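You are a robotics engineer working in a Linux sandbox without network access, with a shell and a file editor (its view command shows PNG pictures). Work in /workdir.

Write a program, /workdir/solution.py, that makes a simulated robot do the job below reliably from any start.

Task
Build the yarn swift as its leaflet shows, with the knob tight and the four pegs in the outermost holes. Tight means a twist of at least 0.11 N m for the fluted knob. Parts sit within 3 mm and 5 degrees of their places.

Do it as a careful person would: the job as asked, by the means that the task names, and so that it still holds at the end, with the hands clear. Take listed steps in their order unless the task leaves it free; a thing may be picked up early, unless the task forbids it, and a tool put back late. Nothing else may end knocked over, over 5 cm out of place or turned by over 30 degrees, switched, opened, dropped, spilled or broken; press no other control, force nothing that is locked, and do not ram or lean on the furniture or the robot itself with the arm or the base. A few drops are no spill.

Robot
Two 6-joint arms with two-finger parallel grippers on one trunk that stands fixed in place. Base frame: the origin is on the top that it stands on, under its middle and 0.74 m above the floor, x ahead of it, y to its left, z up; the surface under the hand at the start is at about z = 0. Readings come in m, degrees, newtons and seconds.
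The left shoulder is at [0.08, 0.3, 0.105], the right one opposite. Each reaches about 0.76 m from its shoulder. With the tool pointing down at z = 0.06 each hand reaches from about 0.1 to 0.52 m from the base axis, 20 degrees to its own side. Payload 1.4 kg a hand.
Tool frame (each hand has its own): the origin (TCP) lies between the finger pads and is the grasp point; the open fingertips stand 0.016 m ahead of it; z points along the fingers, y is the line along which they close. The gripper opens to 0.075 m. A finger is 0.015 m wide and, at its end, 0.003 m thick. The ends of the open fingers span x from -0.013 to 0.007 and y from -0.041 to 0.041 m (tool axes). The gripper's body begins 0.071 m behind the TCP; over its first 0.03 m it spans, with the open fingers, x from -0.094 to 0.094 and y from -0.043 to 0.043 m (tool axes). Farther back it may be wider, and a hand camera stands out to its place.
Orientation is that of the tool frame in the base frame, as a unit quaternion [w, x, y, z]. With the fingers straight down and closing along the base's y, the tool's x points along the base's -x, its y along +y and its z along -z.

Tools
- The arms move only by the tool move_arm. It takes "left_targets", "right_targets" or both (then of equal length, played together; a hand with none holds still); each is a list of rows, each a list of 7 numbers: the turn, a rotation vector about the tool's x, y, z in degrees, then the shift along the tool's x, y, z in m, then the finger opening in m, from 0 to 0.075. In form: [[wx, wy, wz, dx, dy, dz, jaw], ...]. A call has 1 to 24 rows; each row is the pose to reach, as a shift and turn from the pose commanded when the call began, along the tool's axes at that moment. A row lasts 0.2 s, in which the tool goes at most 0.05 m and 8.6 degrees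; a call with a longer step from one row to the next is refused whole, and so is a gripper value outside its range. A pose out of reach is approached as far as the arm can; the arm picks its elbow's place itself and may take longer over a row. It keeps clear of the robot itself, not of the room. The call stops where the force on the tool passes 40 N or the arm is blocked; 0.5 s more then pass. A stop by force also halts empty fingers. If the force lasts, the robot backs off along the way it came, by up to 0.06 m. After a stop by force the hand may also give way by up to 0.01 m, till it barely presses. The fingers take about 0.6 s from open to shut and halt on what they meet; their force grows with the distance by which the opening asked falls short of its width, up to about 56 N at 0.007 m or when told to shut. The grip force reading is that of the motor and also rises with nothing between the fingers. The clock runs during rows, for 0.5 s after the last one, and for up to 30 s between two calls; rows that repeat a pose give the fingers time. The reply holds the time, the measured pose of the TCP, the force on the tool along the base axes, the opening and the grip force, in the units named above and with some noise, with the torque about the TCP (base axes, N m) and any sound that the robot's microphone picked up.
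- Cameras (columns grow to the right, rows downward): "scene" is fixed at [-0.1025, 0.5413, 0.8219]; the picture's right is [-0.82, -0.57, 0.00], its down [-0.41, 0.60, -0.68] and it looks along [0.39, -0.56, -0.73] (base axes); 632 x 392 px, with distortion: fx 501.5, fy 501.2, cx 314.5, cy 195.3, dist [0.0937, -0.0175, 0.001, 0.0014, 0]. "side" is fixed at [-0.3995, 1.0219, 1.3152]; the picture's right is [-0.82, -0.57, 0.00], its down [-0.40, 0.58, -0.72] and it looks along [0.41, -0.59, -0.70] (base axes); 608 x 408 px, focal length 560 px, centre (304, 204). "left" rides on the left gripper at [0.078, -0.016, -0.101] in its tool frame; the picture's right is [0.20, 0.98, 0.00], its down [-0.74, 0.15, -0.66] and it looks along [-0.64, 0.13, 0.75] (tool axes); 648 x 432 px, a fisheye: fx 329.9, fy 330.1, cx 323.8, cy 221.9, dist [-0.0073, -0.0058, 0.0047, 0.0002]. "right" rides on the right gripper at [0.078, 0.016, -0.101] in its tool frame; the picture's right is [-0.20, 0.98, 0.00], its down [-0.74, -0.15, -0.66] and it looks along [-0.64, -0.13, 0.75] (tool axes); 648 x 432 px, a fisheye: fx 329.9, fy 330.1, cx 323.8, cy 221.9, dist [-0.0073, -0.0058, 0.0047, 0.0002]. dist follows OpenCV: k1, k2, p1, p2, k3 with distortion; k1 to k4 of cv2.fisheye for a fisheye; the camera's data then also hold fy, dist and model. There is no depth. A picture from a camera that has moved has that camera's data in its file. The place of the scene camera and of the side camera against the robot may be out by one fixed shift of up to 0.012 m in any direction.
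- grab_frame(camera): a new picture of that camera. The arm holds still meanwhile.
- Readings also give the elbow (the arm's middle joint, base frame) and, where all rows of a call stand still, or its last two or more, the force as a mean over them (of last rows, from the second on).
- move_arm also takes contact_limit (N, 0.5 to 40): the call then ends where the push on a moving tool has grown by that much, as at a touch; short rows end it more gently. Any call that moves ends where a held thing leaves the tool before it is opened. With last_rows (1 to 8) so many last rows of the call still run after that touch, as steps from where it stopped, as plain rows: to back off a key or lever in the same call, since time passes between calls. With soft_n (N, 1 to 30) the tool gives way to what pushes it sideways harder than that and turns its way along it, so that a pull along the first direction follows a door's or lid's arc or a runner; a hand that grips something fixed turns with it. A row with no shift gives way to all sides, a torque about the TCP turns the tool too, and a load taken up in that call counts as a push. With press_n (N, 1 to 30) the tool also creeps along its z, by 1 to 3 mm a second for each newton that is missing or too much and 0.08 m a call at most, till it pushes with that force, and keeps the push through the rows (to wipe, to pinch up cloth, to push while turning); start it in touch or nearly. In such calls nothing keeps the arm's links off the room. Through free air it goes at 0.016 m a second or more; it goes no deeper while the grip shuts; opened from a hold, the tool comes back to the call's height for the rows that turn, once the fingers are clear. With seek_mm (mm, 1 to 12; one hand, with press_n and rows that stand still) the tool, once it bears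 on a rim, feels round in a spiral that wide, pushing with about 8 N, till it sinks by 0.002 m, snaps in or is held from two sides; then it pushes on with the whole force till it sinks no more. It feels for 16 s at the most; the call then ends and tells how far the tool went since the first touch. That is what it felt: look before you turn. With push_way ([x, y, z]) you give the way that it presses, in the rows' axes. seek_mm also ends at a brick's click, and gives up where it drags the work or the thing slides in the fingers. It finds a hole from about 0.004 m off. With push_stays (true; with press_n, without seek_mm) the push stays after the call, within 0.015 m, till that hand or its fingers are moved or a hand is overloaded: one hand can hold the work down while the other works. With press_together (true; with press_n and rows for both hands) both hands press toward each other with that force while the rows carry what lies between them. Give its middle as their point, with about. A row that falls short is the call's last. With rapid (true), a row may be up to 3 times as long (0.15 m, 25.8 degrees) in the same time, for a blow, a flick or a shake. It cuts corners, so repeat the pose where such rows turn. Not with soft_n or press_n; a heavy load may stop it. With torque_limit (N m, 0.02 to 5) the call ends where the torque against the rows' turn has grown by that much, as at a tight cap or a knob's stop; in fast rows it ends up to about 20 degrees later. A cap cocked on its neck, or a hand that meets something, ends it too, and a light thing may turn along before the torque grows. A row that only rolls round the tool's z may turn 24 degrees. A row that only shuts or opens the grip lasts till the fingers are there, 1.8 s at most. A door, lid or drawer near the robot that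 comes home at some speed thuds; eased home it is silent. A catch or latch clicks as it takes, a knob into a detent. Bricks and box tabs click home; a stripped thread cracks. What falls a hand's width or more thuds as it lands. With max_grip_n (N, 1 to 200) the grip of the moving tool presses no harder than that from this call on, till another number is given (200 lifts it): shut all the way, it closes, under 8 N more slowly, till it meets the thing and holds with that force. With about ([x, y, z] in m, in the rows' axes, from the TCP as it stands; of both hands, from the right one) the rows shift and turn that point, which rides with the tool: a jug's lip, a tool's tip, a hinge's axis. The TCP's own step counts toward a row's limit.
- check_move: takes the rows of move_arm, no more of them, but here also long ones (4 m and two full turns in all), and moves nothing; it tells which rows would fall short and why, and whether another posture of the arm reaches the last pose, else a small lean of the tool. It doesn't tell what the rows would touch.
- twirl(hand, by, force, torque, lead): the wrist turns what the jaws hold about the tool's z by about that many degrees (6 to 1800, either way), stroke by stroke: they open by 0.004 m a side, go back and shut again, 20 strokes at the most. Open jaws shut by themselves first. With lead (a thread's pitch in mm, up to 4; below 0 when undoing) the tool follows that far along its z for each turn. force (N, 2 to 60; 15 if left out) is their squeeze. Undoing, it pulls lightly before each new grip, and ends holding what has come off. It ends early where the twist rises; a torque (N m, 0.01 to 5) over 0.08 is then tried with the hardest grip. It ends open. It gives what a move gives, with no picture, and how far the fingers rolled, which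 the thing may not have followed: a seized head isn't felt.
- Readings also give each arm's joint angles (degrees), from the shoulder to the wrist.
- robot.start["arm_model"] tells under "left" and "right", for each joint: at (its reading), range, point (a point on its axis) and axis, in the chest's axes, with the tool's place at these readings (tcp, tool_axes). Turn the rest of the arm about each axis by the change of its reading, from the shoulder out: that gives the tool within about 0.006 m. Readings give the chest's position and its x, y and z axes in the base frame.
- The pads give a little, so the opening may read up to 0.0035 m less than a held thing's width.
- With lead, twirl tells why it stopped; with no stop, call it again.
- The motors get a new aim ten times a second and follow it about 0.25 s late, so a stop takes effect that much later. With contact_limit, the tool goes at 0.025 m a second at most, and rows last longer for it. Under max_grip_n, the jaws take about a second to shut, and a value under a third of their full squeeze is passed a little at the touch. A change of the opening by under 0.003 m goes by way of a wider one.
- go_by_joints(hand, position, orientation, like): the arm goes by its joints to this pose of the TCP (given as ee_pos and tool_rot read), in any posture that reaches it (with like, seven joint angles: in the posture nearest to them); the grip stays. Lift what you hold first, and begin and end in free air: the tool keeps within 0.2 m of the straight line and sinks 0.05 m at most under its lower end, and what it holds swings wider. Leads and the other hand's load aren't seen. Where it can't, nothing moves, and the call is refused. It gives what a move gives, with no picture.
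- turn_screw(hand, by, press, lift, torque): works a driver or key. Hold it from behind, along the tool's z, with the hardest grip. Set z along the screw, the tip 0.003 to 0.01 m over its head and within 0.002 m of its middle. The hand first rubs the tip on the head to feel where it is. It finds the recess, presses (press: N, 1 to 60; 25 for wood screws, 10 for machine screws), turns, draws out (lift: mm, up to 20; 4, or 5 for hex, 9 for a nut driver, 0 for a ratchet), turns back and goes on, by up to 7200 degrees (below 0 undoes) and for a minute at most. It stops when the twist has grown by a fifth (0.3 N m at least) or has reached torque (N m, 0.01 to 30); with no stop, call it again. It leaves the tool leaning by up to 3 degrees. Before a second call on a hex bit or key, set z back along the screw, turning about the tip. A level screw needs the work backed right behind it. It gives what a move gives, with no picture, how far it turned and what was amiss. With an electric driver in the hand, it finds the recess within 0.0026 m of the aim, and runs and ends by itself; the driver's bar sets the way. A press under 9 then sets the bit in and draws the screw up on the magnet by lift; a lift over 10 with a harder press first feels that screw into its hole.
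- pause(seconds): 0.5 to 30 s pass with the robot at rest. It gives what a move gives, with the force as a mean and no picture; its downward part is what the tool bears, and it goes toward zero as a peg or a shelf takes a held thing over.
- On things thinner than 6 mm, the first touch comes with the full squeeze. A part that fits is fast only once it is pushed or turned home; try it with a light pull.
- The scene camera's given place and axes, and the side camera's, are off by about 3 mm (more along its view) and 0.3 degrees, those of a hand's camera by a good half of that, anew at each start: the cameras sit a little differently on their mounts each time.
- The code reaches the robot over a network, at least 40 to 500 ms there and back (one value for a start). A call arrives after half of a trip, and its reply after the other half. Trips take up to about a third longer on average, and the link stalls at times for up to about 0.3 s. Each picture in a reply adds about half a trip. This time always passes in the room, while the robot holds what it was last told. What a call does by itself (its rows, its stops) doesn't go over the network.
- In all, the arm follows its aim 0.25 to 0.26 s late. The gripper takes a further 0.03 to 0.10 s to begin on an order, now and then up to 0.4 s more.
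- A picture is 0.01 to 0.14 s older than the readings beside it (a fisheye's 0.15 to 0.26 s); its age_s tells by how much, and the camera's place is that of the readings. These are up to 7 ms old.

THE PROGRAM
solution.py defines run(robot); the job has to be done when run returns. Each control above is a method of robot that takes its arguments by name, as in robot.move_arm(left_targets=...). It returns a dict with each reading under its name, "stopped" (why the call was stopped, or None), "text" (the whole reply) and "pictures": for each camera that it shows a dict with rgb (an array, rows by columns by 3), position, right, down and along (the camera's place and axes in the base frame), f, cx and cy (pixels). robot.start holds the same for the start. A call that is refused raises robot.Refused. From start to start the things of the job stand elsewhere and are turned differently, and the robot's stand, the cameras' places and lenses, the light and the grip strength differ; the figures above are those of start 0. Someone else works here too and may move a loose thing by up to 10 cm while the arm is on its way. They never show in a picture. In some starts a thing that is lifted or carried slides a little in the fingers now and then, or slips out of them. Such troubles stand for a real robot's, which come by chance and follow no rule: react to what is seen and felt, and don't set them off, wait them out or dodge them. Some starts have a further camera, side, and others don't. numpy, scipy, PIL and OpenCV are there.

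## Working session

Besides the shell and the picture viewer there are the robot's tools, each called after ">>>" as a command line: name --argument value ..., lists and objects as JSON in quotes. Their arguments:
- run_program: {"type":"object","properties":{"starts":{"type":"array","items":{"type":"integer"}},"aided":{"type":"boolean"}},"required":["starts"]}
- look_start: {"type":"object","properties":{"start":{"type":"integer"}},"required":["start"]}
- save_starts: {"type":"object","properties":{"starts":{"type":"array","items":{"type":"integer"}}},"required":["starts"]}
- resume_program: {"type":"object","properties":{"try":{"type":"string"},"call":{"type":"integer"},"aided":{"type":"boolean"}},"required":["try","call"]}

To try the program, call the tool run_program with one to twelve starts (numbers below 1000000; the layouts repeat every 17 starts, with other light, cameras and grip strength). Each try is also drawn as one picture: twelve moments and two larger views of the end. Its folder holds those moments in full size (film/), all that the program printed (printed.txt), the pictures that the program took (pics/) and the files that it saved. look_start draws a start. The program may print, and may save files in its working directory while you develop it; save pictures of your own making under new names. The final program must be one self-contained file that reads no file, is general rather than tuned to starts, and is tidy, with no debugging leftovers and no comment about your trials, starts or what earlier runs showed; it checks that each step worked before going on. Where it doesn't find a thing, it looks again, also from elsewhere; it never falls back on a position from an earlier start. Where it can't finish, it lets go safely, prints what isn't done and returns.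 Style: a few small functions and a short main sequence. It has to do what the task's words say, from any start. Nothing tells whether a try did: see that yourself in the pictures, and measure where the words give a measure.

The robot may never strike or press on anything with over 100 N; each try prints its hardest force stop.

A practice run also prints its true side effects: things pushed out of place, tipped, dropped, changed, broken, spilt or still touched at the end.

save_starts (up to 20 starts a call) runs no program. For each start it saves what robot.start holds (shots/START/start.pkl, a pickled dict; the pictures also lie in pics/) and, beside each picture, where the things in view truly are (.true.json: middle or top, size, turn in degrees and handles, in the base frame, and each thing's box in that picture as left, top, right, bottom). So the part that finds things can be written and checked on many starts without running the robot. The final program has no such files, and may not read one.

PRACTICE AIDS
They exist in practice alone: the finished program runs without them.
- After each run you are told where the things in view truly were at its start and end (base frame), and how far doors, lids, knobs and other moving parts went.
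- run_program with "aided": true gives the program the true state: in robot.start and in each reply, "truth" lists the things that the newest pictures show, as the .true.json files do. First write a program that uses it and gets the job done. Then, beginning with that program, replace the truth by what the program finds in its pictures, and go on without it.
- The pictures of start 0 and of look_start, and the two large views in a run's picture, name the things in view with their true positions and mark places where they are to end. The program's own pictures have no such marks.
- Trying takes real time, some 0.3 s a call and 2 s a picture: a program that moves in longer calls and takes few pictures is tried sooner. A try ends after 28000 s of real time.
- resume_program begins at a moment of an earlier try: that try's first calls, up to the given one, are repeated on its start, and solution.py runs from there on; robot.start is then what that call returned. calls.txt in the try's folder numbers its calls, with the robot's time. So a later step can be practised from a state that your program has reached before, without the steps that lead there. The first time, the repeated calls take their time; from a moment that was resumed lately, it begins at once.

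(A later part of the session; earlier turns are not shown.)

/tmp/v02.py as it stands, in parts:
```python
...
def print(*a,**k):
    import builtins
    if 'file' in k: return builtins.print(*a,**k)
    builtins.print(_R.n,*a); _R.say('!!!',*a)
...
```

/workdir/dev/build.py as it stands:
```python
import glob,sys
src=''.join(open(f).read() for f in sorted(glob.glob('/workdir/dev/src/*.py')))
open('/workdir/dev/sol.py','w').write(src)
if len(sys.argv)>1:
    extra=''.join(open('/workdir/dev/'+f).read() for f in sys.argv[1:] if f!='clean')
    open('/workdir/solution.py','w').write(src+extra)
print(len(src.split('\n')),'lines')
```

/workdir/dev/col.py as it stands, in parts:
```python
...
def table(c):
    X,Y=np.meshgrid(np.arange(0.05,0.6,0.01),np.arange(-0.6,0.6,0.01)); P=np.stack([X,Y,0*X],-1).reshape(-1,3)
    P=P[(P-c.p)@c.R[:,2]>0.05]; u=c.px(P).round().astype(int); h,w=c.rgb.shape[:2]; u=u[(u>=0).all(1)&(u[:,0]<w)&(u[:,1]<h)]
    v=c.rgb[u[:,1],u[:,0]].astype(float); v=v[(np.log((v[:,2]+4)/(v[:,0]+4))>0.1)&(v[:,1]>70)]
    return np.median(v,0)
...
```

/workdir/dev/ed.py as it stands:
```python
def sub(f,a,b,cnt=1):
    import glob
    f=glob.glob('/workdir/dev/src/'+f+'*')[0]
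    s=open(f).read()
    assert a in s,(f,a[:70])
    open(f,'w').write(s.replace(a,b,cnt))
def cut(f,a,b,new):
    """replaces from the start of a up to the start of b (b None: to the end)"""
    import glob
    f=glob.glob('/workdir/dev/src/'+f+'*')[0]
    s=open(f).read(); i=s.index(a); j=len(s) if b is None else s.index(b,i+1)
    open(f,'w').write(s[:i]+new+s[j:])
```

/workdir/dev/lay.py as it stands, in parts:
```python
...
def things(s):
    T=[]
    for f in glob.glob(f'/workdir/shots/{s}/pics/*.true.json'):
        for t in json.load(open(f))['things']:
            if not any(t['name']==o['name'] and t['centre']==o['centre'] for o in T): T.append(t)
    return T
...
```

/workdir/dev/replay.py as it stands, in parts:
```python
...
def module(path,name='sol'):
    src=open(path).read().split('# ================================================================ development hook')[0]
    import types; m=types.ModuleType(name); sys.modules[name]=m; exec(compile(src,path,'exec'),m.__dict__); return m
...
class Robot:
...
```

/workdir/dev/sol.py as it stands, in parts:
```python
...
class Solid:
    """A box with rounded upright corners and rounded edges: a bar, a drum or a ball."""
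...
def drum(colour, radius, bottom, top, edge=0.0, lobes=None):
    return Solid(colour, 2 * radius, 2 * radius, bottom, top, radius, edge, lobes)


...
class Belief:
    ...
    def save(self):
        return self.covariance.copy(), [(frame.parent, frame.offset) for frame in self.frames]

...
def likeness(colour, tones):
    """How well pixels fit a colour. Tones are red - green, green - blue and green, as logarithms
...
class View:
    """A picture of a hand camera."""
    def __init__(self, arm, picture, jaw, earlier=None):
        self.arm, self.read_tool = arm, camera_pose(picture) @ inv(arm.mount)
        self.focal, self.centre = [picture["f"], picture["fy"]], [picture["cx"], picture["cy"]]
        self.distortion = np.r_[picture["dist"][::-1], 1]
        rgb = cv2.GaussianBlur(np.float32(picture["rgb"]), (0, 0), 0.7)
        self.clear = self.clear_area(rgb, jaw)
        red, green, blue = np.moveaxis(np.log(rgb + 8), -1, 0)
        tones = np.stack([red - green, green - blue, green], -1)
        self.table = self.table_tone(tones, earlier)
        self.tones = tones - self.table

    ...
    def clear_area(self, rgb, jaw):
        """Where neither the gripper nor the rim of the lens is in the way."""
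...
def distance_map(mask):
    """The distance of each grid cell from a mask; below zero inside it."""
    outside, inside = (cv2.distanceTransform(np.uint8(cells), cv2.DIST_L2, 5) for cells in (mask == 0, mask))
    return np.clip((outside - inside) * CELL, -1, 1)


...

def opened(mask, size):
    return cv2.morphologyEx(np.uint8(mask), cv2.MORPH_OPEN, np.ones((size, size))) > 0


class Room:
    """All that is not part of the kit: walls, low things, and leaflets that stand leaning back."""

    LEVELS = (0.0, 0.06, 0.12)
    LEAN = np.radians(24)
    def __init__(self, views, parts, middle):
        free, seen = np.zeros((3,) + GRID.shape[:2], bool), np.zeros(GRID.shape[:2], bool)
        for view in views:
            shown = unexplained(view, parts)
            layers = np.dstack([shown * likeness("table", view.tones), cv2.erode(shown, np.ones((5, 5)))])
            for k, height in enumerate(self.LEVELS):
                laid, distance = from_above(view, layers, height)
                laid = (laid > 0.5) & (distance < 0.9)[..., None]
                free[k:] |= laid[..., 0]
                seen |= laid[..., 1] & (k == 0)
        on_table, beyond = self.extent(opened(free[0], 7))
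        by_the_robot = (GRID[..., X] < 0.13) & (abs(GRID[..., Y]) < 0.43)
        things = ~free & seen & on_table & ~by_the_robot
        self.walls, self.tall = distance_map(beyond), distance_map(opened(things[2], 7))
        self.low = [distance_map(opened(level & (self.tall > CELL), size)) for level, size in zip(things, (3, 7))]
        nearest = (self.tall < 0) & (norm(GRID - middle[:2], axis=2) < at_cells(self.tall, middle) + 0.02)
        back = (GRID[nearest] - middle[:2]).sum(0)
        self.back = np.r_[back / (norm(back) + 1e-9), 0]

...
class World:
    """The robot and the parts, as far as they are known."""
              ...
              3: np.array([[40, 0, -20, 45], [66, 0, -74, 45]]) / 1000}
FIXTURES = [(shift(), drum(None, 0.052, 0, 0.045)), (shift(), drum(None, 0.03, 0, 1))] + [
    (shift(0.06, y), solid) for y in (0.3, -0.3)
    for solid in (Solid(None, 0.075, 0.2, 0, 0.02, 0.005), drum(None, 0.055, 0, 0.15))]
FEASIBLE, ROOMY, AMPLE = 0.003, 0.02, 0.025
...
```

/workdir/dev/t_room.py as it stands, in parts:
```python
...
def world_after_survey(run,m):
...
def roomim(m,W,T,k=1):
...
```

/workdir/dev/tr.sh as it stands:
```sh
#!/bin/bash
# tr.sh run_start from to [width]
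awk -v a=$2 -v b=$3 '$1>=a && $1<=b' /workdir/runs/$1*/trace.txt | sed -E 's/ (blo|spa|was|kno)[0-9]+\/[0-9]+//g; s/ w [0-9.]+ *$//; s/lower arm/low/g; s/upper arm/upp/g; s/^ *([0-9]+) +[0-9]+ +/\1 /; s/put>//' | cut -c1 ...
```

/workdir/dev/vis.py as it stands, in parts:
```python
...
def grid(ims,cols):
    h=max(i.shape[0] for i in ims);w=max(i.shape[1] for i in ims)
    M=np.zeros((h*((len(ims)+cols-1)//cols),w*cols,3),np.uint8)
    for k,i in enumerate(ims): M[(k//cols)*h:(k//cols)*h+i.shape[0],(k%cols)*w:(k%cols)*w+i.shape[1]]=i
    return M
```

```bash
cd /workdir/dev; cat off.py; cat t_show.py; ./tr.sh 020_start38 340 470 220
```

```text
import sys,glob,pickle,json,time
sys.path.insert(0,'/workdir/dev')
import numpy as np, cv2
from sol import *
from vis import save,grid,crop
from PIL import Image
np.set_printoptions(precision=4,suppress=True,linewidth=200)
KIND={'swift foot':'foot','thick spacer':'spacer','nylon washer':'washer','lower swift arm':'lower arm','upper swift arm':'upper arm','swift peg':'peg','fluted knob':'knob','peg block':'block'}
def survey_log(s):
    run=glob.glob(f'/workdir/runs/01[78]_start{s}')[0]
    L=pickle.load(open(run+'/log.pkl','rb'))
    start=pickle.load(open(f'/workdir/shots/{s%17}/start.pkl','rb'))
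    pics=[(e[1],e[2]['pictures'][e[1]]) for e in L if e[0]!='move' and e[1]!='scene']
    T=[]
    for e in L:
        for t in e[2].get('truth') or []:
            if not any(t['name']==o['name'] and np.hypot(*(np.array(t['centre'])-o['centre'])[:2])<0.005 for o in T): T.append(t)
    return start,pics,T
def true_pose(t):
    k=KIND.get(t['name'])
    return shift(*t['centre'][:2],t['foot_top_z'][0])@turn(Z,t['yaw']+(90 if k=='block' else 0))
def draw(view,rgb,traces,k=2):
    im=cv2.resize(rgb,None,fx=k,fy=k,interpolation=cv2.INTER_CUBIC)
    im[cv2.resize(view.clear,None,fx=k,fy=k)<0.5]//=2
    for t in traces:
        for u,a,f in zip(t.pixels,t.agrees(),t.found):
            cv2.circle(im,tuple(int(v) for v in np.round(((u+0.5)*k-0.5)*8)),8 if k>1 else 5,(0,255,0) if a else (255,255,0) if f else (255,0,0),-1,cv2.LINE_AA,3)
    return im
from replay import *
m=module('sol.py'); run=glob.glob('/workdir/runs/'+sys.argv[1]+'*')[0]; ims=[]; k=float(sys.argv[3]) if len(sys.argv)>3 else 1
for n in eval(sys.argv[2]):
    W,v,rgb,truth=state(run,n,m); T=m.digest(W.belief,v,W.known(),W.known()); im=draw(v,rgb,T,k)
    if len(sys.argv)>4: x0,y0,x1,y1=[int(k*a) for a in eval(sys.argv[4])]; im=im[y0:y1,x0:x1].copy()
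    cv2.putText(im,str(n),(5,20),0,0.7,(255,0,255),2); ims.append(im)
save('/tmp/s.png',grid(ims,2))
340 LOOK tighten_knob>turn_knob>turn_knob foo100/40 low91/40 upp96/50 peg100/11 peg100/13 peg100/10 knob err [1.9 2.1 -2.6] tilt 1.0/0 foot err [2.0 1.9 0.7] tilt 0.2/0 low err [2.4 0.8 -0.5] tilt 0.5/0 yaw -0.4
341 l tighten_knob>turn_knob>turn_knob>settle 3 tcp [298.6 186.8 99.3] lag [0.1 0.0 -0.2 0.3 0.2 -0.3] miss [-0.1 -1.1 -0.7] w 57.8 tq [0.01 -0.01 0.01] 
342 l tighten_knob>turn_knob>turn_knob>set_jaw 3 tcp [298.5 186.7 99.3] lag [0.2 -0.0 -0.1 0.2 0.1 -0.0] miss [-0.2 -1.2 -0.7] w 33.7 tq [-0.01 -0.06 0.00] 
343 l tighten_knob>turn_knob>turn_knob 18 tcp [298.8 186.9 98.7] lag [0.1 -0.0 -0.2 0.4 0.0 0.6] miss [0.1 -0.9 -1.1] w 33.7 tq [0.28 -0.16 0.10] 
344 l tighten_knob>turn_knob>turn_knob 17 tcp [299.4 186.9 98.4] lag [-0.0 -0.2 -0.1 0.5 0.1 0.5] miss [0.9 -1.0 -1.4] w 33.7 tq [-0.02 -0.07 0.04] 
345 l tighten_knob>turn_knob>turn_knob>set_jaw 3 tcp [299.4 186.8 98.4] lag [-0.1 -0.3 -0.0 0.4 0.2 0.3] miss [0.9 -1.1 -1.4] w 57.8 tq [-0.04 -0.05 0.05] 
346 l tighten_knob>turn_knob>turn_knob 14 tcp [297.4 186.6 100.4] lag [0.4 0.2 -0.1 0.0 -0.1 0.1] miss [-1.2 -1.4 0.4] w 57.8 tq [-0.05 0.04 -0.09] 
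347 l tighten_knob>turn_knob>turn_knob 14 tcp [299.0 186.5 99.5] lag [0.1 -0.0 -0.1 0.3 0.2 -0.3] miss [0.3 -1.4 -0.5] w 57.8 tq [-0.01 0.02 -0.01] 
347 TWIST 0.08 knob z 77.1
348 LOOK tighten_knob>turn_knob>turn_knob foo98/40 low91/40 upp98/50 peg100/12 peg100/13 peg100/9 knob err [2.1 2.1 -2.4] tilt 1.1/0 foot err [2.1 2.0 0.7] tilt 0.2/0 low err [2.5 0.8 -0.5] tilt 0.5/0 yaw -0.4
349 l tighten_knob>turn_knob>turn_knob>settle 3 tcp [298.8 186.5 99.6] lag [0.2 0.1 -0.2 0.4 0.2 -0.3] miss [-0.1 -1.4 -0.4] w 57.8 tq [-0.01 0.03 -0.02] 
350 l tighten_knob>turn_knob>turn_knob>set_jaw 3 tcp [298.3 186.6 99.6] lag [0.2 0.1 -0.2 0.2 0.2 -0.0] miss [-0.6 -1.3 -0.4] w 33.9 tq [0.02 -0.05 0.01] 
351 l tighten_knob>turn_knob>turn_knob 18 tcp [298.3 186.6 99.4] lag [0.2 -0.1 0.0 0.0 0.0 0.7] miss [-0.5 -1.1 -0.5] w 33.9 tq [-0.37 0.01 -0.02] 
352 l tighten_knob>turn_knob>turn_knob 17 tcp [299.5 187.0 98.9] lag [-0.1 -0.5 0.3 0.0 0.3 0.3] miss [0.9 -0.9 -1.0] w 33.9 tq [0.02 -0.16 0.00] 
353 l tighten_knob>turn_knob>turn_knob>set_jaw 3 tcp [298.7 187.1 100.0] lag [0.1 -0.0 0.1 0.1 0.1 0.0] miss [0.2 -0.8 0.1] w 58.0 tq [-0.01 -0.02 0.01] 
354 l tighten_knob>turn_knob>turn_knob 14 tcp [297.4 187.4 99.8] lag [0.1 0.1 -0.2 -0.0 0.2 -0.2] miss [-1.4 -0.6 -0.2] w 58.0 tq [-0.04 0.00 -0.04] 
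355 l tighten_knob>turn_knob>turn_knob 14 tcp [298.9 187.6 98.7] lag [0.1 -0.1 -0.2 0.3 0.0 -0.2] miss [0.1 -0.4 -1.3] w 58.0 tq [0.01 0.00 0.02] 
355 TWIST 0.06 knob z 76.3
356 LOOK tighten_knob>turn_knob>turn_knob foo98/40 low87/40 upp98/49 peg100/11 peg100/13 peg100/10 knob err [2.0 2.1 -2.0] tilt 1.1/0 foot err [2.0 2.0 0.7] tilt 0.2/0 low err [2.5 0.7 -0.6] tilt 0.5/0 yaw -0.4
357 l tighten_knob>turn_knob>turn_knob>settle 3 tcp [298.6 187.4 98.7] lag [0.1 -0.0 -0.3 0.3 0.0 -0.2] miss [-0.2 -0.5 -1.3] w 58.0 tq [0.00 0.03 -0.01] 
358 l tighten_knob>turn_knob>turn_knob>set_jaw 3 tcp [298.5 187.0 98.8] lag [0.2 -0.0 -0.3 0.3 0.0 0.0] miss [-0.3 -0.9 -1.2] w 33.9 tq [0.00 0.05 -0.04] 
359 l tighten_knob>turn_knob>turn_knob 18 tcp [299.6 186.7 98.6] lag [0.1 -0.2 -0.1 0.4 -0.1 0.5] miss [0.8 -1.1 -1.4] w 33.9 tq [0.14 -0.44 0.08] 
360 l tighten_knob>turn_knob>turn_knob 17 tcp [299.0 186.1 98.3] lag [0.1 -0.5 0.1 0.3 0.3 0.7] miss [0.3 -1.8 -1.7] w 33.7 tq [-0.13 -0.07 0.02] 
361 l tighten_knob>turn_knob>turn_knob>set_jaw 3 tcp [299.2 186.5 98.4] lag [0.1 -0.5 0.1 0.3 0.1 0.7] miss [0.5 -1.4 -1.6] w 57.8 tq [-0.06 0.01 0.06] 
362 l tighten_knob>turn_knob>turn_knob 14 tcp [298.1 187.6 99.7] lag [0.2 0.2 -0.2 0.2 -0.1 -0.0] miss [-0.6 -0.3 -0.3] w 57.8 tq [-0.02 0.03 -0.06] 
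363 l tighten_knob>turn_knob>turn_knob 14 tcp [298.9 187.4 99.0] lag [0.1 0.1 -0.3 0.4 0.0 -0.1] miss [0.1 -0.5 -1.1] w 57.8 tq [0.03 0.00 0.00] 
363 TWIST 0.12 knob z 75.7
364 LOOK tighten_knob>turn_knob>turn_knob foo98/40 low91/40 upp97/50 peg100/11 peg100/14 peg100/10 knob err [2.0 1.2 -2.6] tilt 1.2/0 foot err [2.1 1.1 0.7] tilt 0.2/0 low err [2.5 0.9 -0.6] tilt 0.6/0 yaw -0.4
365 l tighten_knob>turn_knob>turn_knob>settle 3 tcp [298.6 187.4 99.0] lag [0.1 0.2 -0.4 0.5 0.0 -0.1] miss [-0.2 -0.7 -1.0] w 57.8 tq [0.01 0.00 -0.03] 
366 l tighten_knob>turn_knob>turn_knob>set_jaw 3 tcp [298.4 187.3 99.1] lag [0.1 0.2 -0.4 0.4 0.1 0.0] miss [-0.4 -0.8 -0.9] w 33.9 tq [0.08 -0.01 0.00] 
367 l tighten_knob>turn_knob>turn_knob 18 tcp [299.0 187.0 98.7] lag [-0.0 -0.0 -0.3 0.4 0.1 0.7] miss [0.3 -0.8 -1.3] w 33.9 tq [0.19 -0.02 0.02] 
368 l tighten_knob>turn_knob>turn_knob 17 tcp [299.0 186.5 98.6] lag [0.1 -0.4 0.1 0.2 0.2 0.4] miss [0.5 -1.5 -1.4] w 33.9 tq [-0.06 0.06 0.03] 
369 l tighten_knob>turn_knob>turn_knob>set_jaw 3 tcp [299.3 186.9 98.5] lag [-0.1 -0.5 0.2 0.1 0.3 -0.0] miss [0.8 -1.1 -1.4] w 58.0 tq [-0.03 -0.05 0.01] 
370 l tighten_knob>turn_knob>turn_knob 14 tcp [298.2 187.1 100.4] lag [0.1 0.1 0.0 -0.0 0.3 -0.3] miss [-0.5 -0.9 0.4] w 58.0 tq [0.01 -0.01 -0.03] 
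371 l tighten_knob>turn_knob>turn_knob 14 tcp [299.9 187.4 99.8] lag [-0.1 -0.1 0.0 0.3 0.2 -0.2] miss [1.1 -0.7 -0.2] w 58.0 tq [0.02 0.01 0.02] 
371 TWIST 0.07 knob z 75.0
372 LOOK tighten_knob>turn_knob>turn_knob foo98/40 low92/40 upp96/50 peg100/11 peg100/14 peg100/9 knob err [2.0 1.2 -2.2] tilt 1.2/0 foot err [2.0 1.0 0.7] tilt 0.2/0 low err [2.5 0.9 -0.6] tilt 0.6/0 yaw -0.4
373 l tighten_knob>turn_knob>turn_knob>settle 3 tcp [299.7 187.2 99.9] lag [-0.1 -0.1 0.0 0.3 0.3 -0.3] miss [0.9 -0.8 -0.1] w 58.0 tq [0.00 0.00 -0.03] 
374 l tighten_knob>turn_knob>turn_knob>set_jaw 3 tcp [299.2 187.7 99.6] lag [0.0 0.0 -0.1 0.3 -0.0 -0.0] miss [0.4 -0.3 -0.4] w 33.7 tq [-0.24 -0.31 0.00] 
375 l tighten_knob>turn_knob>turn_knob 18 tcp [300.6 187.0 99.4] lag [-0.3 0.0 -0.1 0.6 0.4 0.2] miss [1.7 -0.9 -0.5] w 33.7 tq [-0.02 0.09 0.10] 
376 l tighten_knob>turn_knob>turn_knob 17 tcp [298.8 185.3 98.7] lag [-0.1 -0.4 0.2 0.3 0.8 1.2] miss [0.2 -2.6 -1.1] w 33.7 tq [0.03 0.11 0.17] 
377 l tighten_knob>turn_knob>turn_knob>set_jaw 3 tcp [298.7 185.8 99.4] lag [0.2 -0.1 0.0 0.4 0.3 1.1] miss [0.1 -2.1 -0.5] w 57.8 tq [-0.06 0.00 0.05] 
378 l tighten_knob>turn_knob>turn_knob 14 tcp [297.6 187.0 100.3] lag [0.3 0.3 -0.2 0.1 0.0 -0.0] miss [-1.1 -1.0 0.3] w 57.8 tq [-0.05 -0.06 -0.05] 
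379 l tighten_knob>turn_knob>turn_knob 14 tcp [298.8 187.1 100.0] lag [0.2 -0.1 0.1 -0.1 -0.0 -0.1] miss [-0.0 -0.8 -0.0] w 57.8 tq [-0.01 0.03 0.00] 
379 TWIST 0.21 knob z 74.5
380 LOOK tighten_knob>turn_knob>turn_knob foo98/40 low92/40 upp97/50 peg100/12 peg100/14 peg100/10 knob err [2.0 1.0 -3.0] tilt 1.2/0 foot err [2.0 0.9 0.7] tilt 0.2/0 low err [2.4 0.7 -0.6] tilt 0.5/0 yaw -0.4
381 l tighten_knob>turn_knob>turn_knob>settle 3 tcp [298.4 187.2 100.1] lag [0.2 -0.1 0.1 -0.1 -0.0 -0.1] miss [-0.3 -0.6 0.1] w 57.8 tq [0.01 -0.02 -0.01] 
382 l tighten_knob>turn_knob>turn_knob>set_jaw 3 tcp [298.7 187.2 100.0] lag [0.1 -0.0 0.0 0.0 0.0 -0.1] miss [-0.0 -0.6 0.0] w 34.0 tq [0.04 -0.01 0.04] 
383 l tighten_knob>turn_knob>turn_knob 18 tcp [298.4 186.5 100.0] lag [-6.6 3.8 -3.9 -3.7 -5.6 82.6] miss [-1.4 -2.0 0.4] w 34.0 tq [0.02 0.03 -0.01] stopped in row 3 (left hand): the torque grew by the amount asked; the
384 l tighten_knob>turn_knob>turn_knob 5 tcp [298.6 187.1 100.0] lag [-0.1 0.2 -0.2 -0.3 0.1 3.4] miss [-0.2 -0.7 0.0] w 34.0 tq [0.40 0.16 0.58] 
385 l tighten_knob>turn_knob>turn_knob>set_jaw 3 tcp [297.2 188.3 99.9] lag [-0.1 0.2 -0.2 -0.1 0.2 -0.1] miss [-1.6 0.5 -0.1] w 58.0 tq [-0.02 0.04 0.08] 
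385 TWIST 0.59 knob z 74.2
386 l tighten_knob>rise 5 tcp [296.8 189.5 128.6] lag [-0.1 0.3 -0.6 0.5 -0.1 -0.7] miss [-0.4 1.2 -1.3] w 58.0 tq [-0.01 -0.04 0.01] 
387 LOOK tighten_knob foo98/40 low99/101 upp99/40 peg100/25 peg100/19 knob err [2.1 1.1 -2.1] tilt 1.2/0 foot err [2.1 1.0 0.7] tilt 0.2/0 low err [2.3 0.9 -0.8] tilt 0.5/0 yaw -0.2
387 === PICK peg left [401.7 381.9 9.1] posture [13.70 0.35 0.12 -47.94 24.98 -1.19]
388 l pick>travel 15 tcp [404.4 381.5 159.3] lag [0.3 0.1 -0.1 0.3 0.0 0.1] miss [1.2 -1.9 0.5]
389 LOOK pick foo57/21 low95/60 upp100/68 peg88/78 peg86/49 peg err [0.4 2.0 -0.2] tilt 0.7/0
390 l pick>settle 3 tcp [401.9 383.2 146.9] lag [0.1 -0.5 0.2 -0.4 0.3 -0.5] miss [0.1 -1.3 -2.3]
391 LOOK pick foo52/25 low96/60 upp100/64 peg88/78 peg92/69 peg err [0.4 2.4 -0.2] tilt 0.6/0
392 l pick>settle 4 tcp [402.7 383.0 122.9] lag [0.2 -0.5 0.4 -0.3 0.2 -0.3] miss [1.0 -1.6 -1.3]
393 l pick>settle 3 tcp [402.3 383.9 123.5] lag [0.3 -0.3 0.0 0.1 0.3 -0.3] miss [0.5 -0.9 -0.6]
394 l pick>settle 3 tcp [402.4 384.0 123.8] lag [0.3 -0.3 -0.0 0.1 0.4 -0.4] miss [0.6 -0.8 -0.3]
395 l pick>settle 3 tcp [402.1 384.4 123.8] lag [0.2 -0.3 -0.0 0.2 0.7 -0.4] miss [0.3 -0.4 -0.3]
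396 l pick>set_jaw 3 tcp [401.8 384.7 124.1] lag [0.3 -0.3 -0.0 0.2 0.4 -0.4] miss [0.1 -0.1 -0.1]
397 l pick>settle 5 tcp [401.3 384.5 159.9] lag [0.3 0.3 -0.7 0.7 0.5 -0.4] miss [-0.4 -0.2 0.6]
398 LOOK pick foo59/22 low95/60 upp100/74 peg*91/61 peg96/56 guess 0 1.01 inhand [47.9 1.5 104.1] peg err [0.8 2.8 0.7] tilt 0.4/1
398 === PUT peg left [397.8 14.8 53.1] posture [-39.97 0.44 0.17 -4.03 24.87 -1.69]
399 l travel 21 tcp [396.2 17.6 203.3] lag [0.2 0.9 -1.2 0.6 0.4 -0.1] miss [-2.2 2.0 3.1]
400 LOOK align low94/51 peg*94/60 guess 0 1.03 inhand [47.7 1.4 104.3] off [1.8 -0.0 35.0] peg err [1.1 0.3 2.5] tilt 0.9/1 low err [1.2 0.2 -0.5] tilt 0.5/0 yaw -0.2
401 l align>settle 4 tcp [395.3 16.6 187.2] lag [0.2 0.1 -0.6 0.2 0.3 -0.4] miss [-0.7 1.6 -0.4]
402 l align>settle 3 tcp [395.2 15.7 187.9] lag [0.3 0.3 -0.8 0.3 0.1 -0.2] miss [-0.8 0.8 0.3]
403 l align>settle 3 tcp [395.3 15.3 187.9] lag [0.4 0.4 -1.0 0.3 -0.1 -0.1] miss [-0.7 0.4 0.3]
404 l align>settle 3 tcp [396.0 15.3 189.6] lag [0.3 0.6 -0.8 0.3 -0.0 -0.4] miss [0.1 0.4 1.9]
405 l align>settle 3 tcp [396.1 14.4 188.5] lag [0.3 0.6 -0.8 0.4 0.1 -0.3] miss [0.2 -0.5 0.9]
406 l align>settle 3 tcp [396.1 14.5 188.5] lag [0.3 0.6 -0.8 0.5 0.2 -0.3] miss [0.2 -0.4 0.9]
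407 LOOK align low94/49 peg*87/60 guess 0 0.96 inhand [47.8 1.4 104.4] off [-0.3 1.6 19.8] peg err [2.1 0.4 2.7] tilt 0.8/1 low err [1.9 0.3 -0.5] tilt 0.5/0 yaw -0.3
408 l align>settle 3 tcp [396.4 15.3 188.0] lag [0.1 0.2 -0.1 0.0 0.4 -0.1] miss [0.9 0.5 0.0]
409 LOOK align low88/50 peg*87/60 guess 0 0.96 inhand [47.8 1.3 104.5] off [0.1 -0.0 18.6] peg err [1.7 0.2 1.6] tilt 0.5/0 low err [1.4 0.3 -0.5] tilt 0.6/0 yaw -0.3
410 l lower 4 tcp [395.1 14.2 172.3] lag [0.3 0.2 -0.8 0.6 0.2 -0.1] miss [0.9 -0.7 -2.9]
411 LOOK lower low96/40 peg*90/49 guess 0 0.98 inhand [48.2 1.3 104.6] off [0.6 0.5 3.4] peg err [2.3 -0.6 1.7] tilt 0.1/0 low err [2.2 0.1 -0.5] tilt 1.2/0 yaw -0.4
412 l lower 4 tcp [396.6 15.4 167.5] lag [0.5 0.6 -0.5 0.2 -0.1 -0.3] miss [-0.7 -0.4 0.9]
413 l put 3 tcp [396.7 15.5 168.9] lag [0.5 0.7 -0.9 0.5 -0.1 -0.3] miss [-0.7 -0.3 0.3]
414 l set_jaw 3 tcp [396.7 15.5 168.9] lag [0.5 0.7 -0.9 0.5 -0.1 -0.3] miss [-0.7 -0.3 0.3]
415 l rise 5 tcp [393.9 15.8 203.0] lag [0.2 1.3 -1.6 0.9 0.1 -0.3] miss [-2.7 0.4 2.0]
416 LOOK check_seat low93/32 peg85/75 peg err [3.5 -1.3 -1.0] tilt 1.1/0 low err [2.5 -0.9 -0.4] tilt 0.3/0 yaw 0.1
416 === PICK peg left [356.5 387.8 9.0] posture [16.62 0.31 0.12 -6.65 29.73 -0.42]
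417 l pick>travel 14 tcp [360.4 386.9 158.2] lag [0.5 -0.8 0.6 -0.1 -0.1 -0.0] miss [3.3 -1.7 -0.8]
418 LOOK pick upp100/76 peg96/78 peg100/59 peg err [0.3 0.3 -0.3] tilt 0.5/0
419 l pick>settle 3 tcp [360.0 385.5 148.6] lag [0.2 -0.9 0.7 -0.1 0.6 -0.4] miss [3.5 -1.3 -0.5]
420 l pick>settle 3 tcp [357.1 385.8 148.7] lag [0.3 -0.6 0.4 0.1 0.4 -0.5] miss [0.6 -0.9 -0.4]
421 LOOK pick upp99/77 peg95/79 peg100/75 peg70/31 peg err [0.2 0.6 -0.2] tilt 0.5/0
422 l pick>settle 4 tcp [356.1 386.1 124.3] lag [0.3 -0.4 0.4 -0.1 0.4 -0.4] miss [-0.4 -1.2 0.1]
423 l pick>settle 3 tcp [356.1 386.0 124.3] lag [0.4 -0.4 0.4 -0.2 0.3 -0.4] miss [-0.4 -1.0 0.2]
424 l pick>settle 3 tcp [355.7 387.6 123.9] lag [0.3 -0.2 0.1 -0.0 0.3 -0.5] miss [-0.8 0.6 -0.2]
425 l pick>set_jaw 3 tcp [355.5 387.5 123.9] lag [0.1 -0.1 0.0 0.0 0.6 -0.5] miss [-1.0 0.5 -0.2]
426 l pick>settle 5 tcp [355.0 388.1 157.9] lag [0.0 -0.1 -0.2 0.1 0.6 -0.4] miss [-1.5 0.8 -1.2]
427 LOOK pick upp100/76 peg*89/61 peg100/66 peg68/19 guess 0 0.99 inhand [56.2 -0.2 99.7] peg err [0.9 1.3 0.0] tilt 0.9/0
427 === PUT peg left [198.4 362.6 48.7] posture [25.06 0.15 0.16 4.48 29.43 -1.03]
428 l travel 13 tcp [197.8 367.2 194.3] lag [-0.6 -0.3 0.0 0.4 0.8 -1.1] miss [0.6 2.4 -1.0]
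429 LOOK align foo100/21 low98/51 upp99/64 peg*79/61 peg100/57 peg100/38 guess 45 0.89 inhand [56.2 -0.1 99.9] off [2.6 -1.3 27.6] peg err [1.6 1.9 -0.1] tilt 1.2/1 low err [3.0 1.7 -0.5] tilt 0.7/0 yaw 0.7
430 l align>settle 3 tcp [199.8 364.2 184.2] lag [-0.7 -0.1 -0.1 0.4 0.9 -0.9] miss [-0.0 1.5 -1.0]
431 l align>settle 3 tcp [199.9 363.9 183.2] lag [-0.9 -0.2 -0.4 0.6 1.1 -1.3] miss [0.1 1.2 -2.0]
432 l align>settle 3 tcp [200.0 363.6 184.7] lag [-1.2 -0.2 -0.4 0.7 1.3 -1.7] miss [0.2 0.9 -0.6]
433 l align>settle 3 tcp [200.0 363.4 184.7] lag [-1.4 -0.3 -0.5 0.8 1.3 -1.7] miss [0.2 0.7 -0.6]
434 l align>settle 3 tcp [200.1 363.1 185.9] lag [-1.5 -0.4 -0.2 0.7 1.3 -1.7] miss [0.3 0.4 0.6]
435 l align>settle 3 tcp [200.0 362.1 186.3] lag [-1.2 -0.4 -0.0 0.5 1.2 -1.3] miss [0.2 -0.5 1.1]
436 LOOK align foo100/21 low97/60 upp96/64 peg*78/61 peg100/48 peg97/36 guess 45 0.79 inhand [56.1 0.1 100.1] off [-0.8 0.0 20.3] peg err [1.3 1.9 0.6] tilt 0.6/0 low err [3.0 1.9 -0.5] tilt 0.7/0 yaw 0.5
437 l align>settle 3 tcp [199.2 362.5 185.6] lag [-1.3 -0.1 -0.2 0.5 1.3 -1.6] miss [-0.8 -0.3 0.2]
438 l align>settle 3 tcp [199.8 362.6 185.4] lag [-1.4 0.0 -0.3 0.6 1.4 -1.6] miss [-0.2 -0.3 -0.0]
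439 LOOK align foo100/21 low96/66 upp97/64 peg*73/60 peg100/48 peg100/35 guess 45 0.82 inhand [56.3 0.3 100.2] off [-0.5 0.2 18.4] peg err [1.5 2.1 -0.3] tilt 0.9/0 low err [3.4 1.9 -0.5] tilt 0.7/0 yaw 0.6
440 l lower 4 tcp [199.4 363.2 172.7] lag [-1.3 -0.4 0.0 0.3 1.1 -1.6] miss [-0.5 0.6 0.2]
441 LOOK lower foo100/21 low93/81 upp95/64 peg*75/48 peg100/45 peg100/32 guess 45 0.83 inhand [56.6 0.4 100.0] off [0.8 1.1 7.1] peg err [1.5 1.5 0.1] tilt 1.3/0 low err [2.8 1.5 -0.5] tilt 0.7/0 yaw 0.4
442 l lower 4 tcp [199.2 363.6 164.4] lag [-0.9 -0.3 0.1 0.4 0.7 -1.2] miss [0.2 0.6 1.1]
443 l put 3 tcp [199.4 363.1 164.4] lag [-0.7 -0.1 -0.4 0.8 0.6 -1.0] miss [0.4 0.2 -0.9]
444 l set_jaw 3 tcp [199.3 363.0 164.8] lag [-0.5 -0.1 -0.3 0.7 0.4 -0.9] miss [0.3 0.1 -0.5]
445 l rise 5 tcp [200.9 364.6 194.6] lag [-0.6 -0.0 -0.6 0.8 0.5 -0.9] miss [1.5 1.5 -2.3]
446 LOOK check_seat foo100/21 low98/40 upp97/64 peg85/65 peg100/45 peg100/43 peg err [3.7 3.1 -3.0] tilt 1.4/0 low err [2.9 1.8 -0.5] tilt 0.9/0 yaw 0.4
446 === PICK peg left [266.6 393.5 9.2] posture [24.73 0.23 0.12 -29.31 20.11 -0.86]
447 l pick>travel 8 tcp [266.2 394.0 157.6] lag [-0.0 -0.2 -0.1 -0.2 0.4 -0.3] miss [-0.2 -1.0 -1.2]
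448 LOOK pick foo88/18 low96/71 upp100/57 peg69/13 peg75/60 peg100/60 peg80/58 peg err [0.9 1.3 -0.1] tilt 0.7/0
449 l pick>settle 3 tcp [268.5 395.7 147.6] lag [0.2 -0.5 -0.0 0.2 0.1 -0.4] miss [1.7 -0.1 -1.7]
450 LOOK pick foo100/8 low94/71 upp100/57 peg57/14 peg57/77 peg95/62 peg77/63 peg err [0.5 1.1 -0.0] tilt 0.7/0
451 l pick>settle 4 tcp [268.3 395.8 123.4] lag [-0.0 -0.7 0.3 0.0 0.4 -0.6] miss [2.0 0.2 -1.1]
452 l pick>settle 3 tcp [267.2 395.4 123.4] lag [0.2 -0.6 0.1 0.2 0.2 -0.6] miss [0.7 -0.2 -0.9]
453 l pick>set_jaw 3 tcp [267.0 395.9 123.9] lag [-0.2 -0.5 0.1 0.2 0.7 -0.9] miss [0.6 0.3 -0.4]
454 l pick>settle 5 tcp [266.1 395.6 158.0] lag [-0.1 -0.2 -0.3 0.4 0.5 -0.8] miss [-0.3 -0.0 -1.4]
455 LOOK pick foo100/16 low95/71 upp100/65 peg69/13 peg73/63 peg96/27 peg*85/60 guess 45 0.84 inhand [49.8 -0.2 103.6] peg err [-3.4 0.9 0.9] tilt 5.4/0
455 === PUT peg left [122.9 93.2 52.9] posture [-73.05 0.21 0.17 11.06 26.92 -0.23]
456 l travel 16 tcp [324.4 160.9 216.9] lag [-0.7 0.5 -1.0 0.9 0.7 -0.8] miss [-0.1 3.2 -0.7]
457 l travel 15 tcp [121.3 98.7 201.1] lag [-0.0 0.8 -0.5 0.3 0.0 -0.3] miss [-0.2 2.6 0.7]
458 LOOK align foo97/39 low92/55 upp100/93 peg100/54 peg*100/60 guess 3 0.96 inhand [40.3 0.7 108.3] off [3.2 -8.6 33.3] peg err [1.5 -0.4 0.1] tilt 6.6/7 upp err [1.2 -0.1 -0.6] tilt 1.0/0 yaw 0.4
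459 l align>settle 5 tcp [118.1 98.1 186.6] lag [0.5 0.9 -0.9 0.2 -0.4 0.0] miss [-1.3 3.8 -0.5]
460 l align>settle 3 tcp [118.8 95.7 187.0] lag [0.5 0.9 -0.7 0.1 -0.4 0.2] miss [-0.7 1.3 0.1]
461 l align>settle 3 tcp [118.5 94.8 186.4] lag [0.7 0.8 -0.7 -0.0 -0.3 -0.1] miss [-1.0 0.4 -0.5]
462 l align>settle 3 tcp [119.1 94.9 186.3] lag [0.6 0.7 -0.7 -0.2 -0.1 -0.4] miss [-0.5 0.5 -0.6]
463 l align>settle 3 tcp [119.3 94.4 186.3] lag [0.6 0.6 -0.7 -0.2 -0.1 -0.2] miss [-0.3 0.0 -0.6]
464 l align>settle 3 tcp [119.4 94.3 186.5] lag [0.6 0.5 -0.7 -0.2 -0.0 -0.2] miss [-0.2 -0.1 -0.4]
465 LOOK align foo91/40 low92/55 upp100/87 peg100/47 peg*90/60 guess 0 1.00 inhand [39.8 0.8 109.1] off [-1.5 0.2 18.2] peg err [2.3 -1.9 -0.8] tilt 0.5/1 upp err [1.5 0.7 -0.7] tilt 0.9/0 yaw 0.6
466 l align>settle 3 tcp [121.1 95.0 189.1] lag [0.0 0.6 -0.5 -0.1 0.3 -0.5] miss [1.5 -0.4 1.7]
467 l align>settle 3 tcp [120.4 95.3 187.9] lag [-0.2 0.6 -0.5 -0.1 0.5 -0.7] miss [0.8 -0.1 0.5]
468 l align>settle 3 tcp [120.0 95.1 187.8] lag [0.0 0.8 -0.5 0.0 0.1 -0.5] miss [0.5 -0.3 0.4]
469 l align>settle 3 tcp [119.7 95.0 187.6] lag [0.2 0.8 -0.6 0.2 -0.1 -0.4] miss [0.2 -0.4 0.3]
470 l align>settle 3 tcp [118.9 95.3 186.6] lag [0.4 0.7 -0.6 0.1 -0.2 -0.2] miss [-0.6 -0.1 -0.7]
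```

```bash
cd /workdir/dev; export OMP_NUM_THREADS=1 OPENBLAS_NUM_THREADS=1; python build.py; cat > t_gl.py <<'E'
from replay import *
m=module('sol.py')
for run in sorted(glob.glob('/workdir/runs/020_*')):
    R=Robot(run); W=m.World(R.start); tone={}; out=[]
    pics=[(r['pictures']) for n,kw,r in R.log if n=='grab_frame'][:12]
    for f,p in zip(R.pics,pics):
        (n,p),=p.items(); p=dict(p); p['rgb']=np.array(Image.open(f).convert('RGB')); arm=[a for a in W.arms if a.name==n][0]
        v=m.View(arm,p,0,tone.get(n)); tone[n]=v.table
        t=(m.likeness('table',v.tones)*v.clear)>0.5
        out.append('%d/%d'%(np.exp(v.table[2])-8,100*(p['rgb'][...,1][t]>=240).mean()))
    print(run[-7:],' '.join(out))
E
python t_gl.py
```

```text
1683 lines
start34 132/0 143/0 127/0 131/0 124/0 112/2 123/1 133/0 118/3 110/0 113/0 120/0
start35 132/0 134/0 130/0 132/0 153/0 162/0 142/0 127/0 133/0 157/0 125/0 121/0
start36 130/0 131/0 124/0 131/0 154/0 152/0 125/0 135/0 137/0 136/0 130/0 128/0
start37 154/0 143/0 133/0 136/0 158/0 167/0 132/0 143/0 138/0 143/0 136/0 134/0
start38 109/0 114/0 108/0 113/0 153/0 168/0 130/0 115/0 119/0 122/0 125/0 116/0
start39 124/0 136/0 141/0 141/0 142/0 134/0 129/0 152/0 136/0 181/0 141/0 127/0
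start40 124/0 129/0 117/0 131/0 134/0 156/0 131/0 119/0 127/0 136/0 132/0 137/0
start43 129/0 140/0 122/0 128/0 150/0 177/0 120/0 127/0 123/0 124/0 136/0 118/0
start48 167/0 164/0 158/0 177/0 179/1 178/8 121/0 125/0 115/0 136/0 109/0 121/0
start49 155/0 172/0 162/0 150/0 171/0 184/0 146/0 143/0 148/0 147/0 140/0 146/0
```

```bash
cd /workdir/dev; export OMP_NUM_THREADS=1 OPENBLAS_NUM_THREADS=1; cp sol.py versions/v02b.py; python - <<'E'
from ed import *
sub('30',"""        self.clear = self.clear_area(rgb, jaw)
""","""        self.clear = self.clear_area(rgb, jaw)
        self.glare = cv2.dilate(np.uint8(rgb[..., 1] > 238), np.ones((11, 11))) > 0
""")
sub('40',"""def opened(mask, size):
    return cv2.morphologyEx(np.uint8(mask), cv2.MORPH_OPEN, np.ones((size, size))) > 0
""","""def opened(mask, size):
    return cv2.morphologyEx(np.uint8(mask), cv2.MORPH_OPEN, np.ones((size, size))) > 0


def closed(mask, size):
    disc = cv2.getStructuringElement(cv2.MORPH_ELLIPSE, (size, size))
    return cv2.morphologyEx(np.uint8(mask), cv2.MORPH_CLOSE, disc) > 0
""")
sub('40',"""            layers = np.dstack([shown * likeness("table", view.tones), cv2.erode(shown, np.ones((5, 5)))])
""","""            table = opened((likeness("table", view.tones) > 0.5) & ~view.glare, 3)
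            layers = np.dstack([shown * table, cv2.erode(shown, np.ones((5, 5)))])
""")
sub('40',"distance_map(opened(things[2], 7))","distance_map(closed(opened(things[2], 7), 25))")
sub('50',"""    for solid in (Solid(None, 0.075, 0.2, 0, 0.02, 0.005), drum(None, 0.055, 0, 0.15))]""",
"""    for solid in (Solid(None, 0.075, 0.22, 0, 0.06, 0.005), drum(None, 0.07, 0, 0.1), drum(None, 0.055, 0, 0.15))]""")
sub('50',"drum(None, 0.052, 0, 0.045)","drum(None, 0.06, 0, 0.045)")
E
python build.py; cat > t_rooms.py <<'E'
from t_room import *
m=module('sol.py'); ims=[]
for s in sys.argv[1:]:
    run=glob.glob('/workdir/runs/'+s+'*')[0]
    W,V,T,R=world_after_survey(run,m); im=roomim(m,W,T,1); cv2.putText(im,s[-2:],(5,25),0,0.9,(0,0,0),2); ims.append(im)
save('/tmp/s%s.png'%sys.argv[1][-2:],grid(ims,3))
E
(python t_rooms.py 020_start34 020_start35 020_start36 020_start37 020_start38 & python t_rooms.py 020_start39 020_start40 020_start43 020_start48 020_start49; wait) 2>&1 | tail; python -c "
from PIL import Image; import numpy as np
Image.fromarray(np.vstack([np.array(Image.open(f)) for f in ('/tmp/s34.png','/tmp/s39.png')])).save('/tmp/s.png')"
```

```text
1690 lines
```

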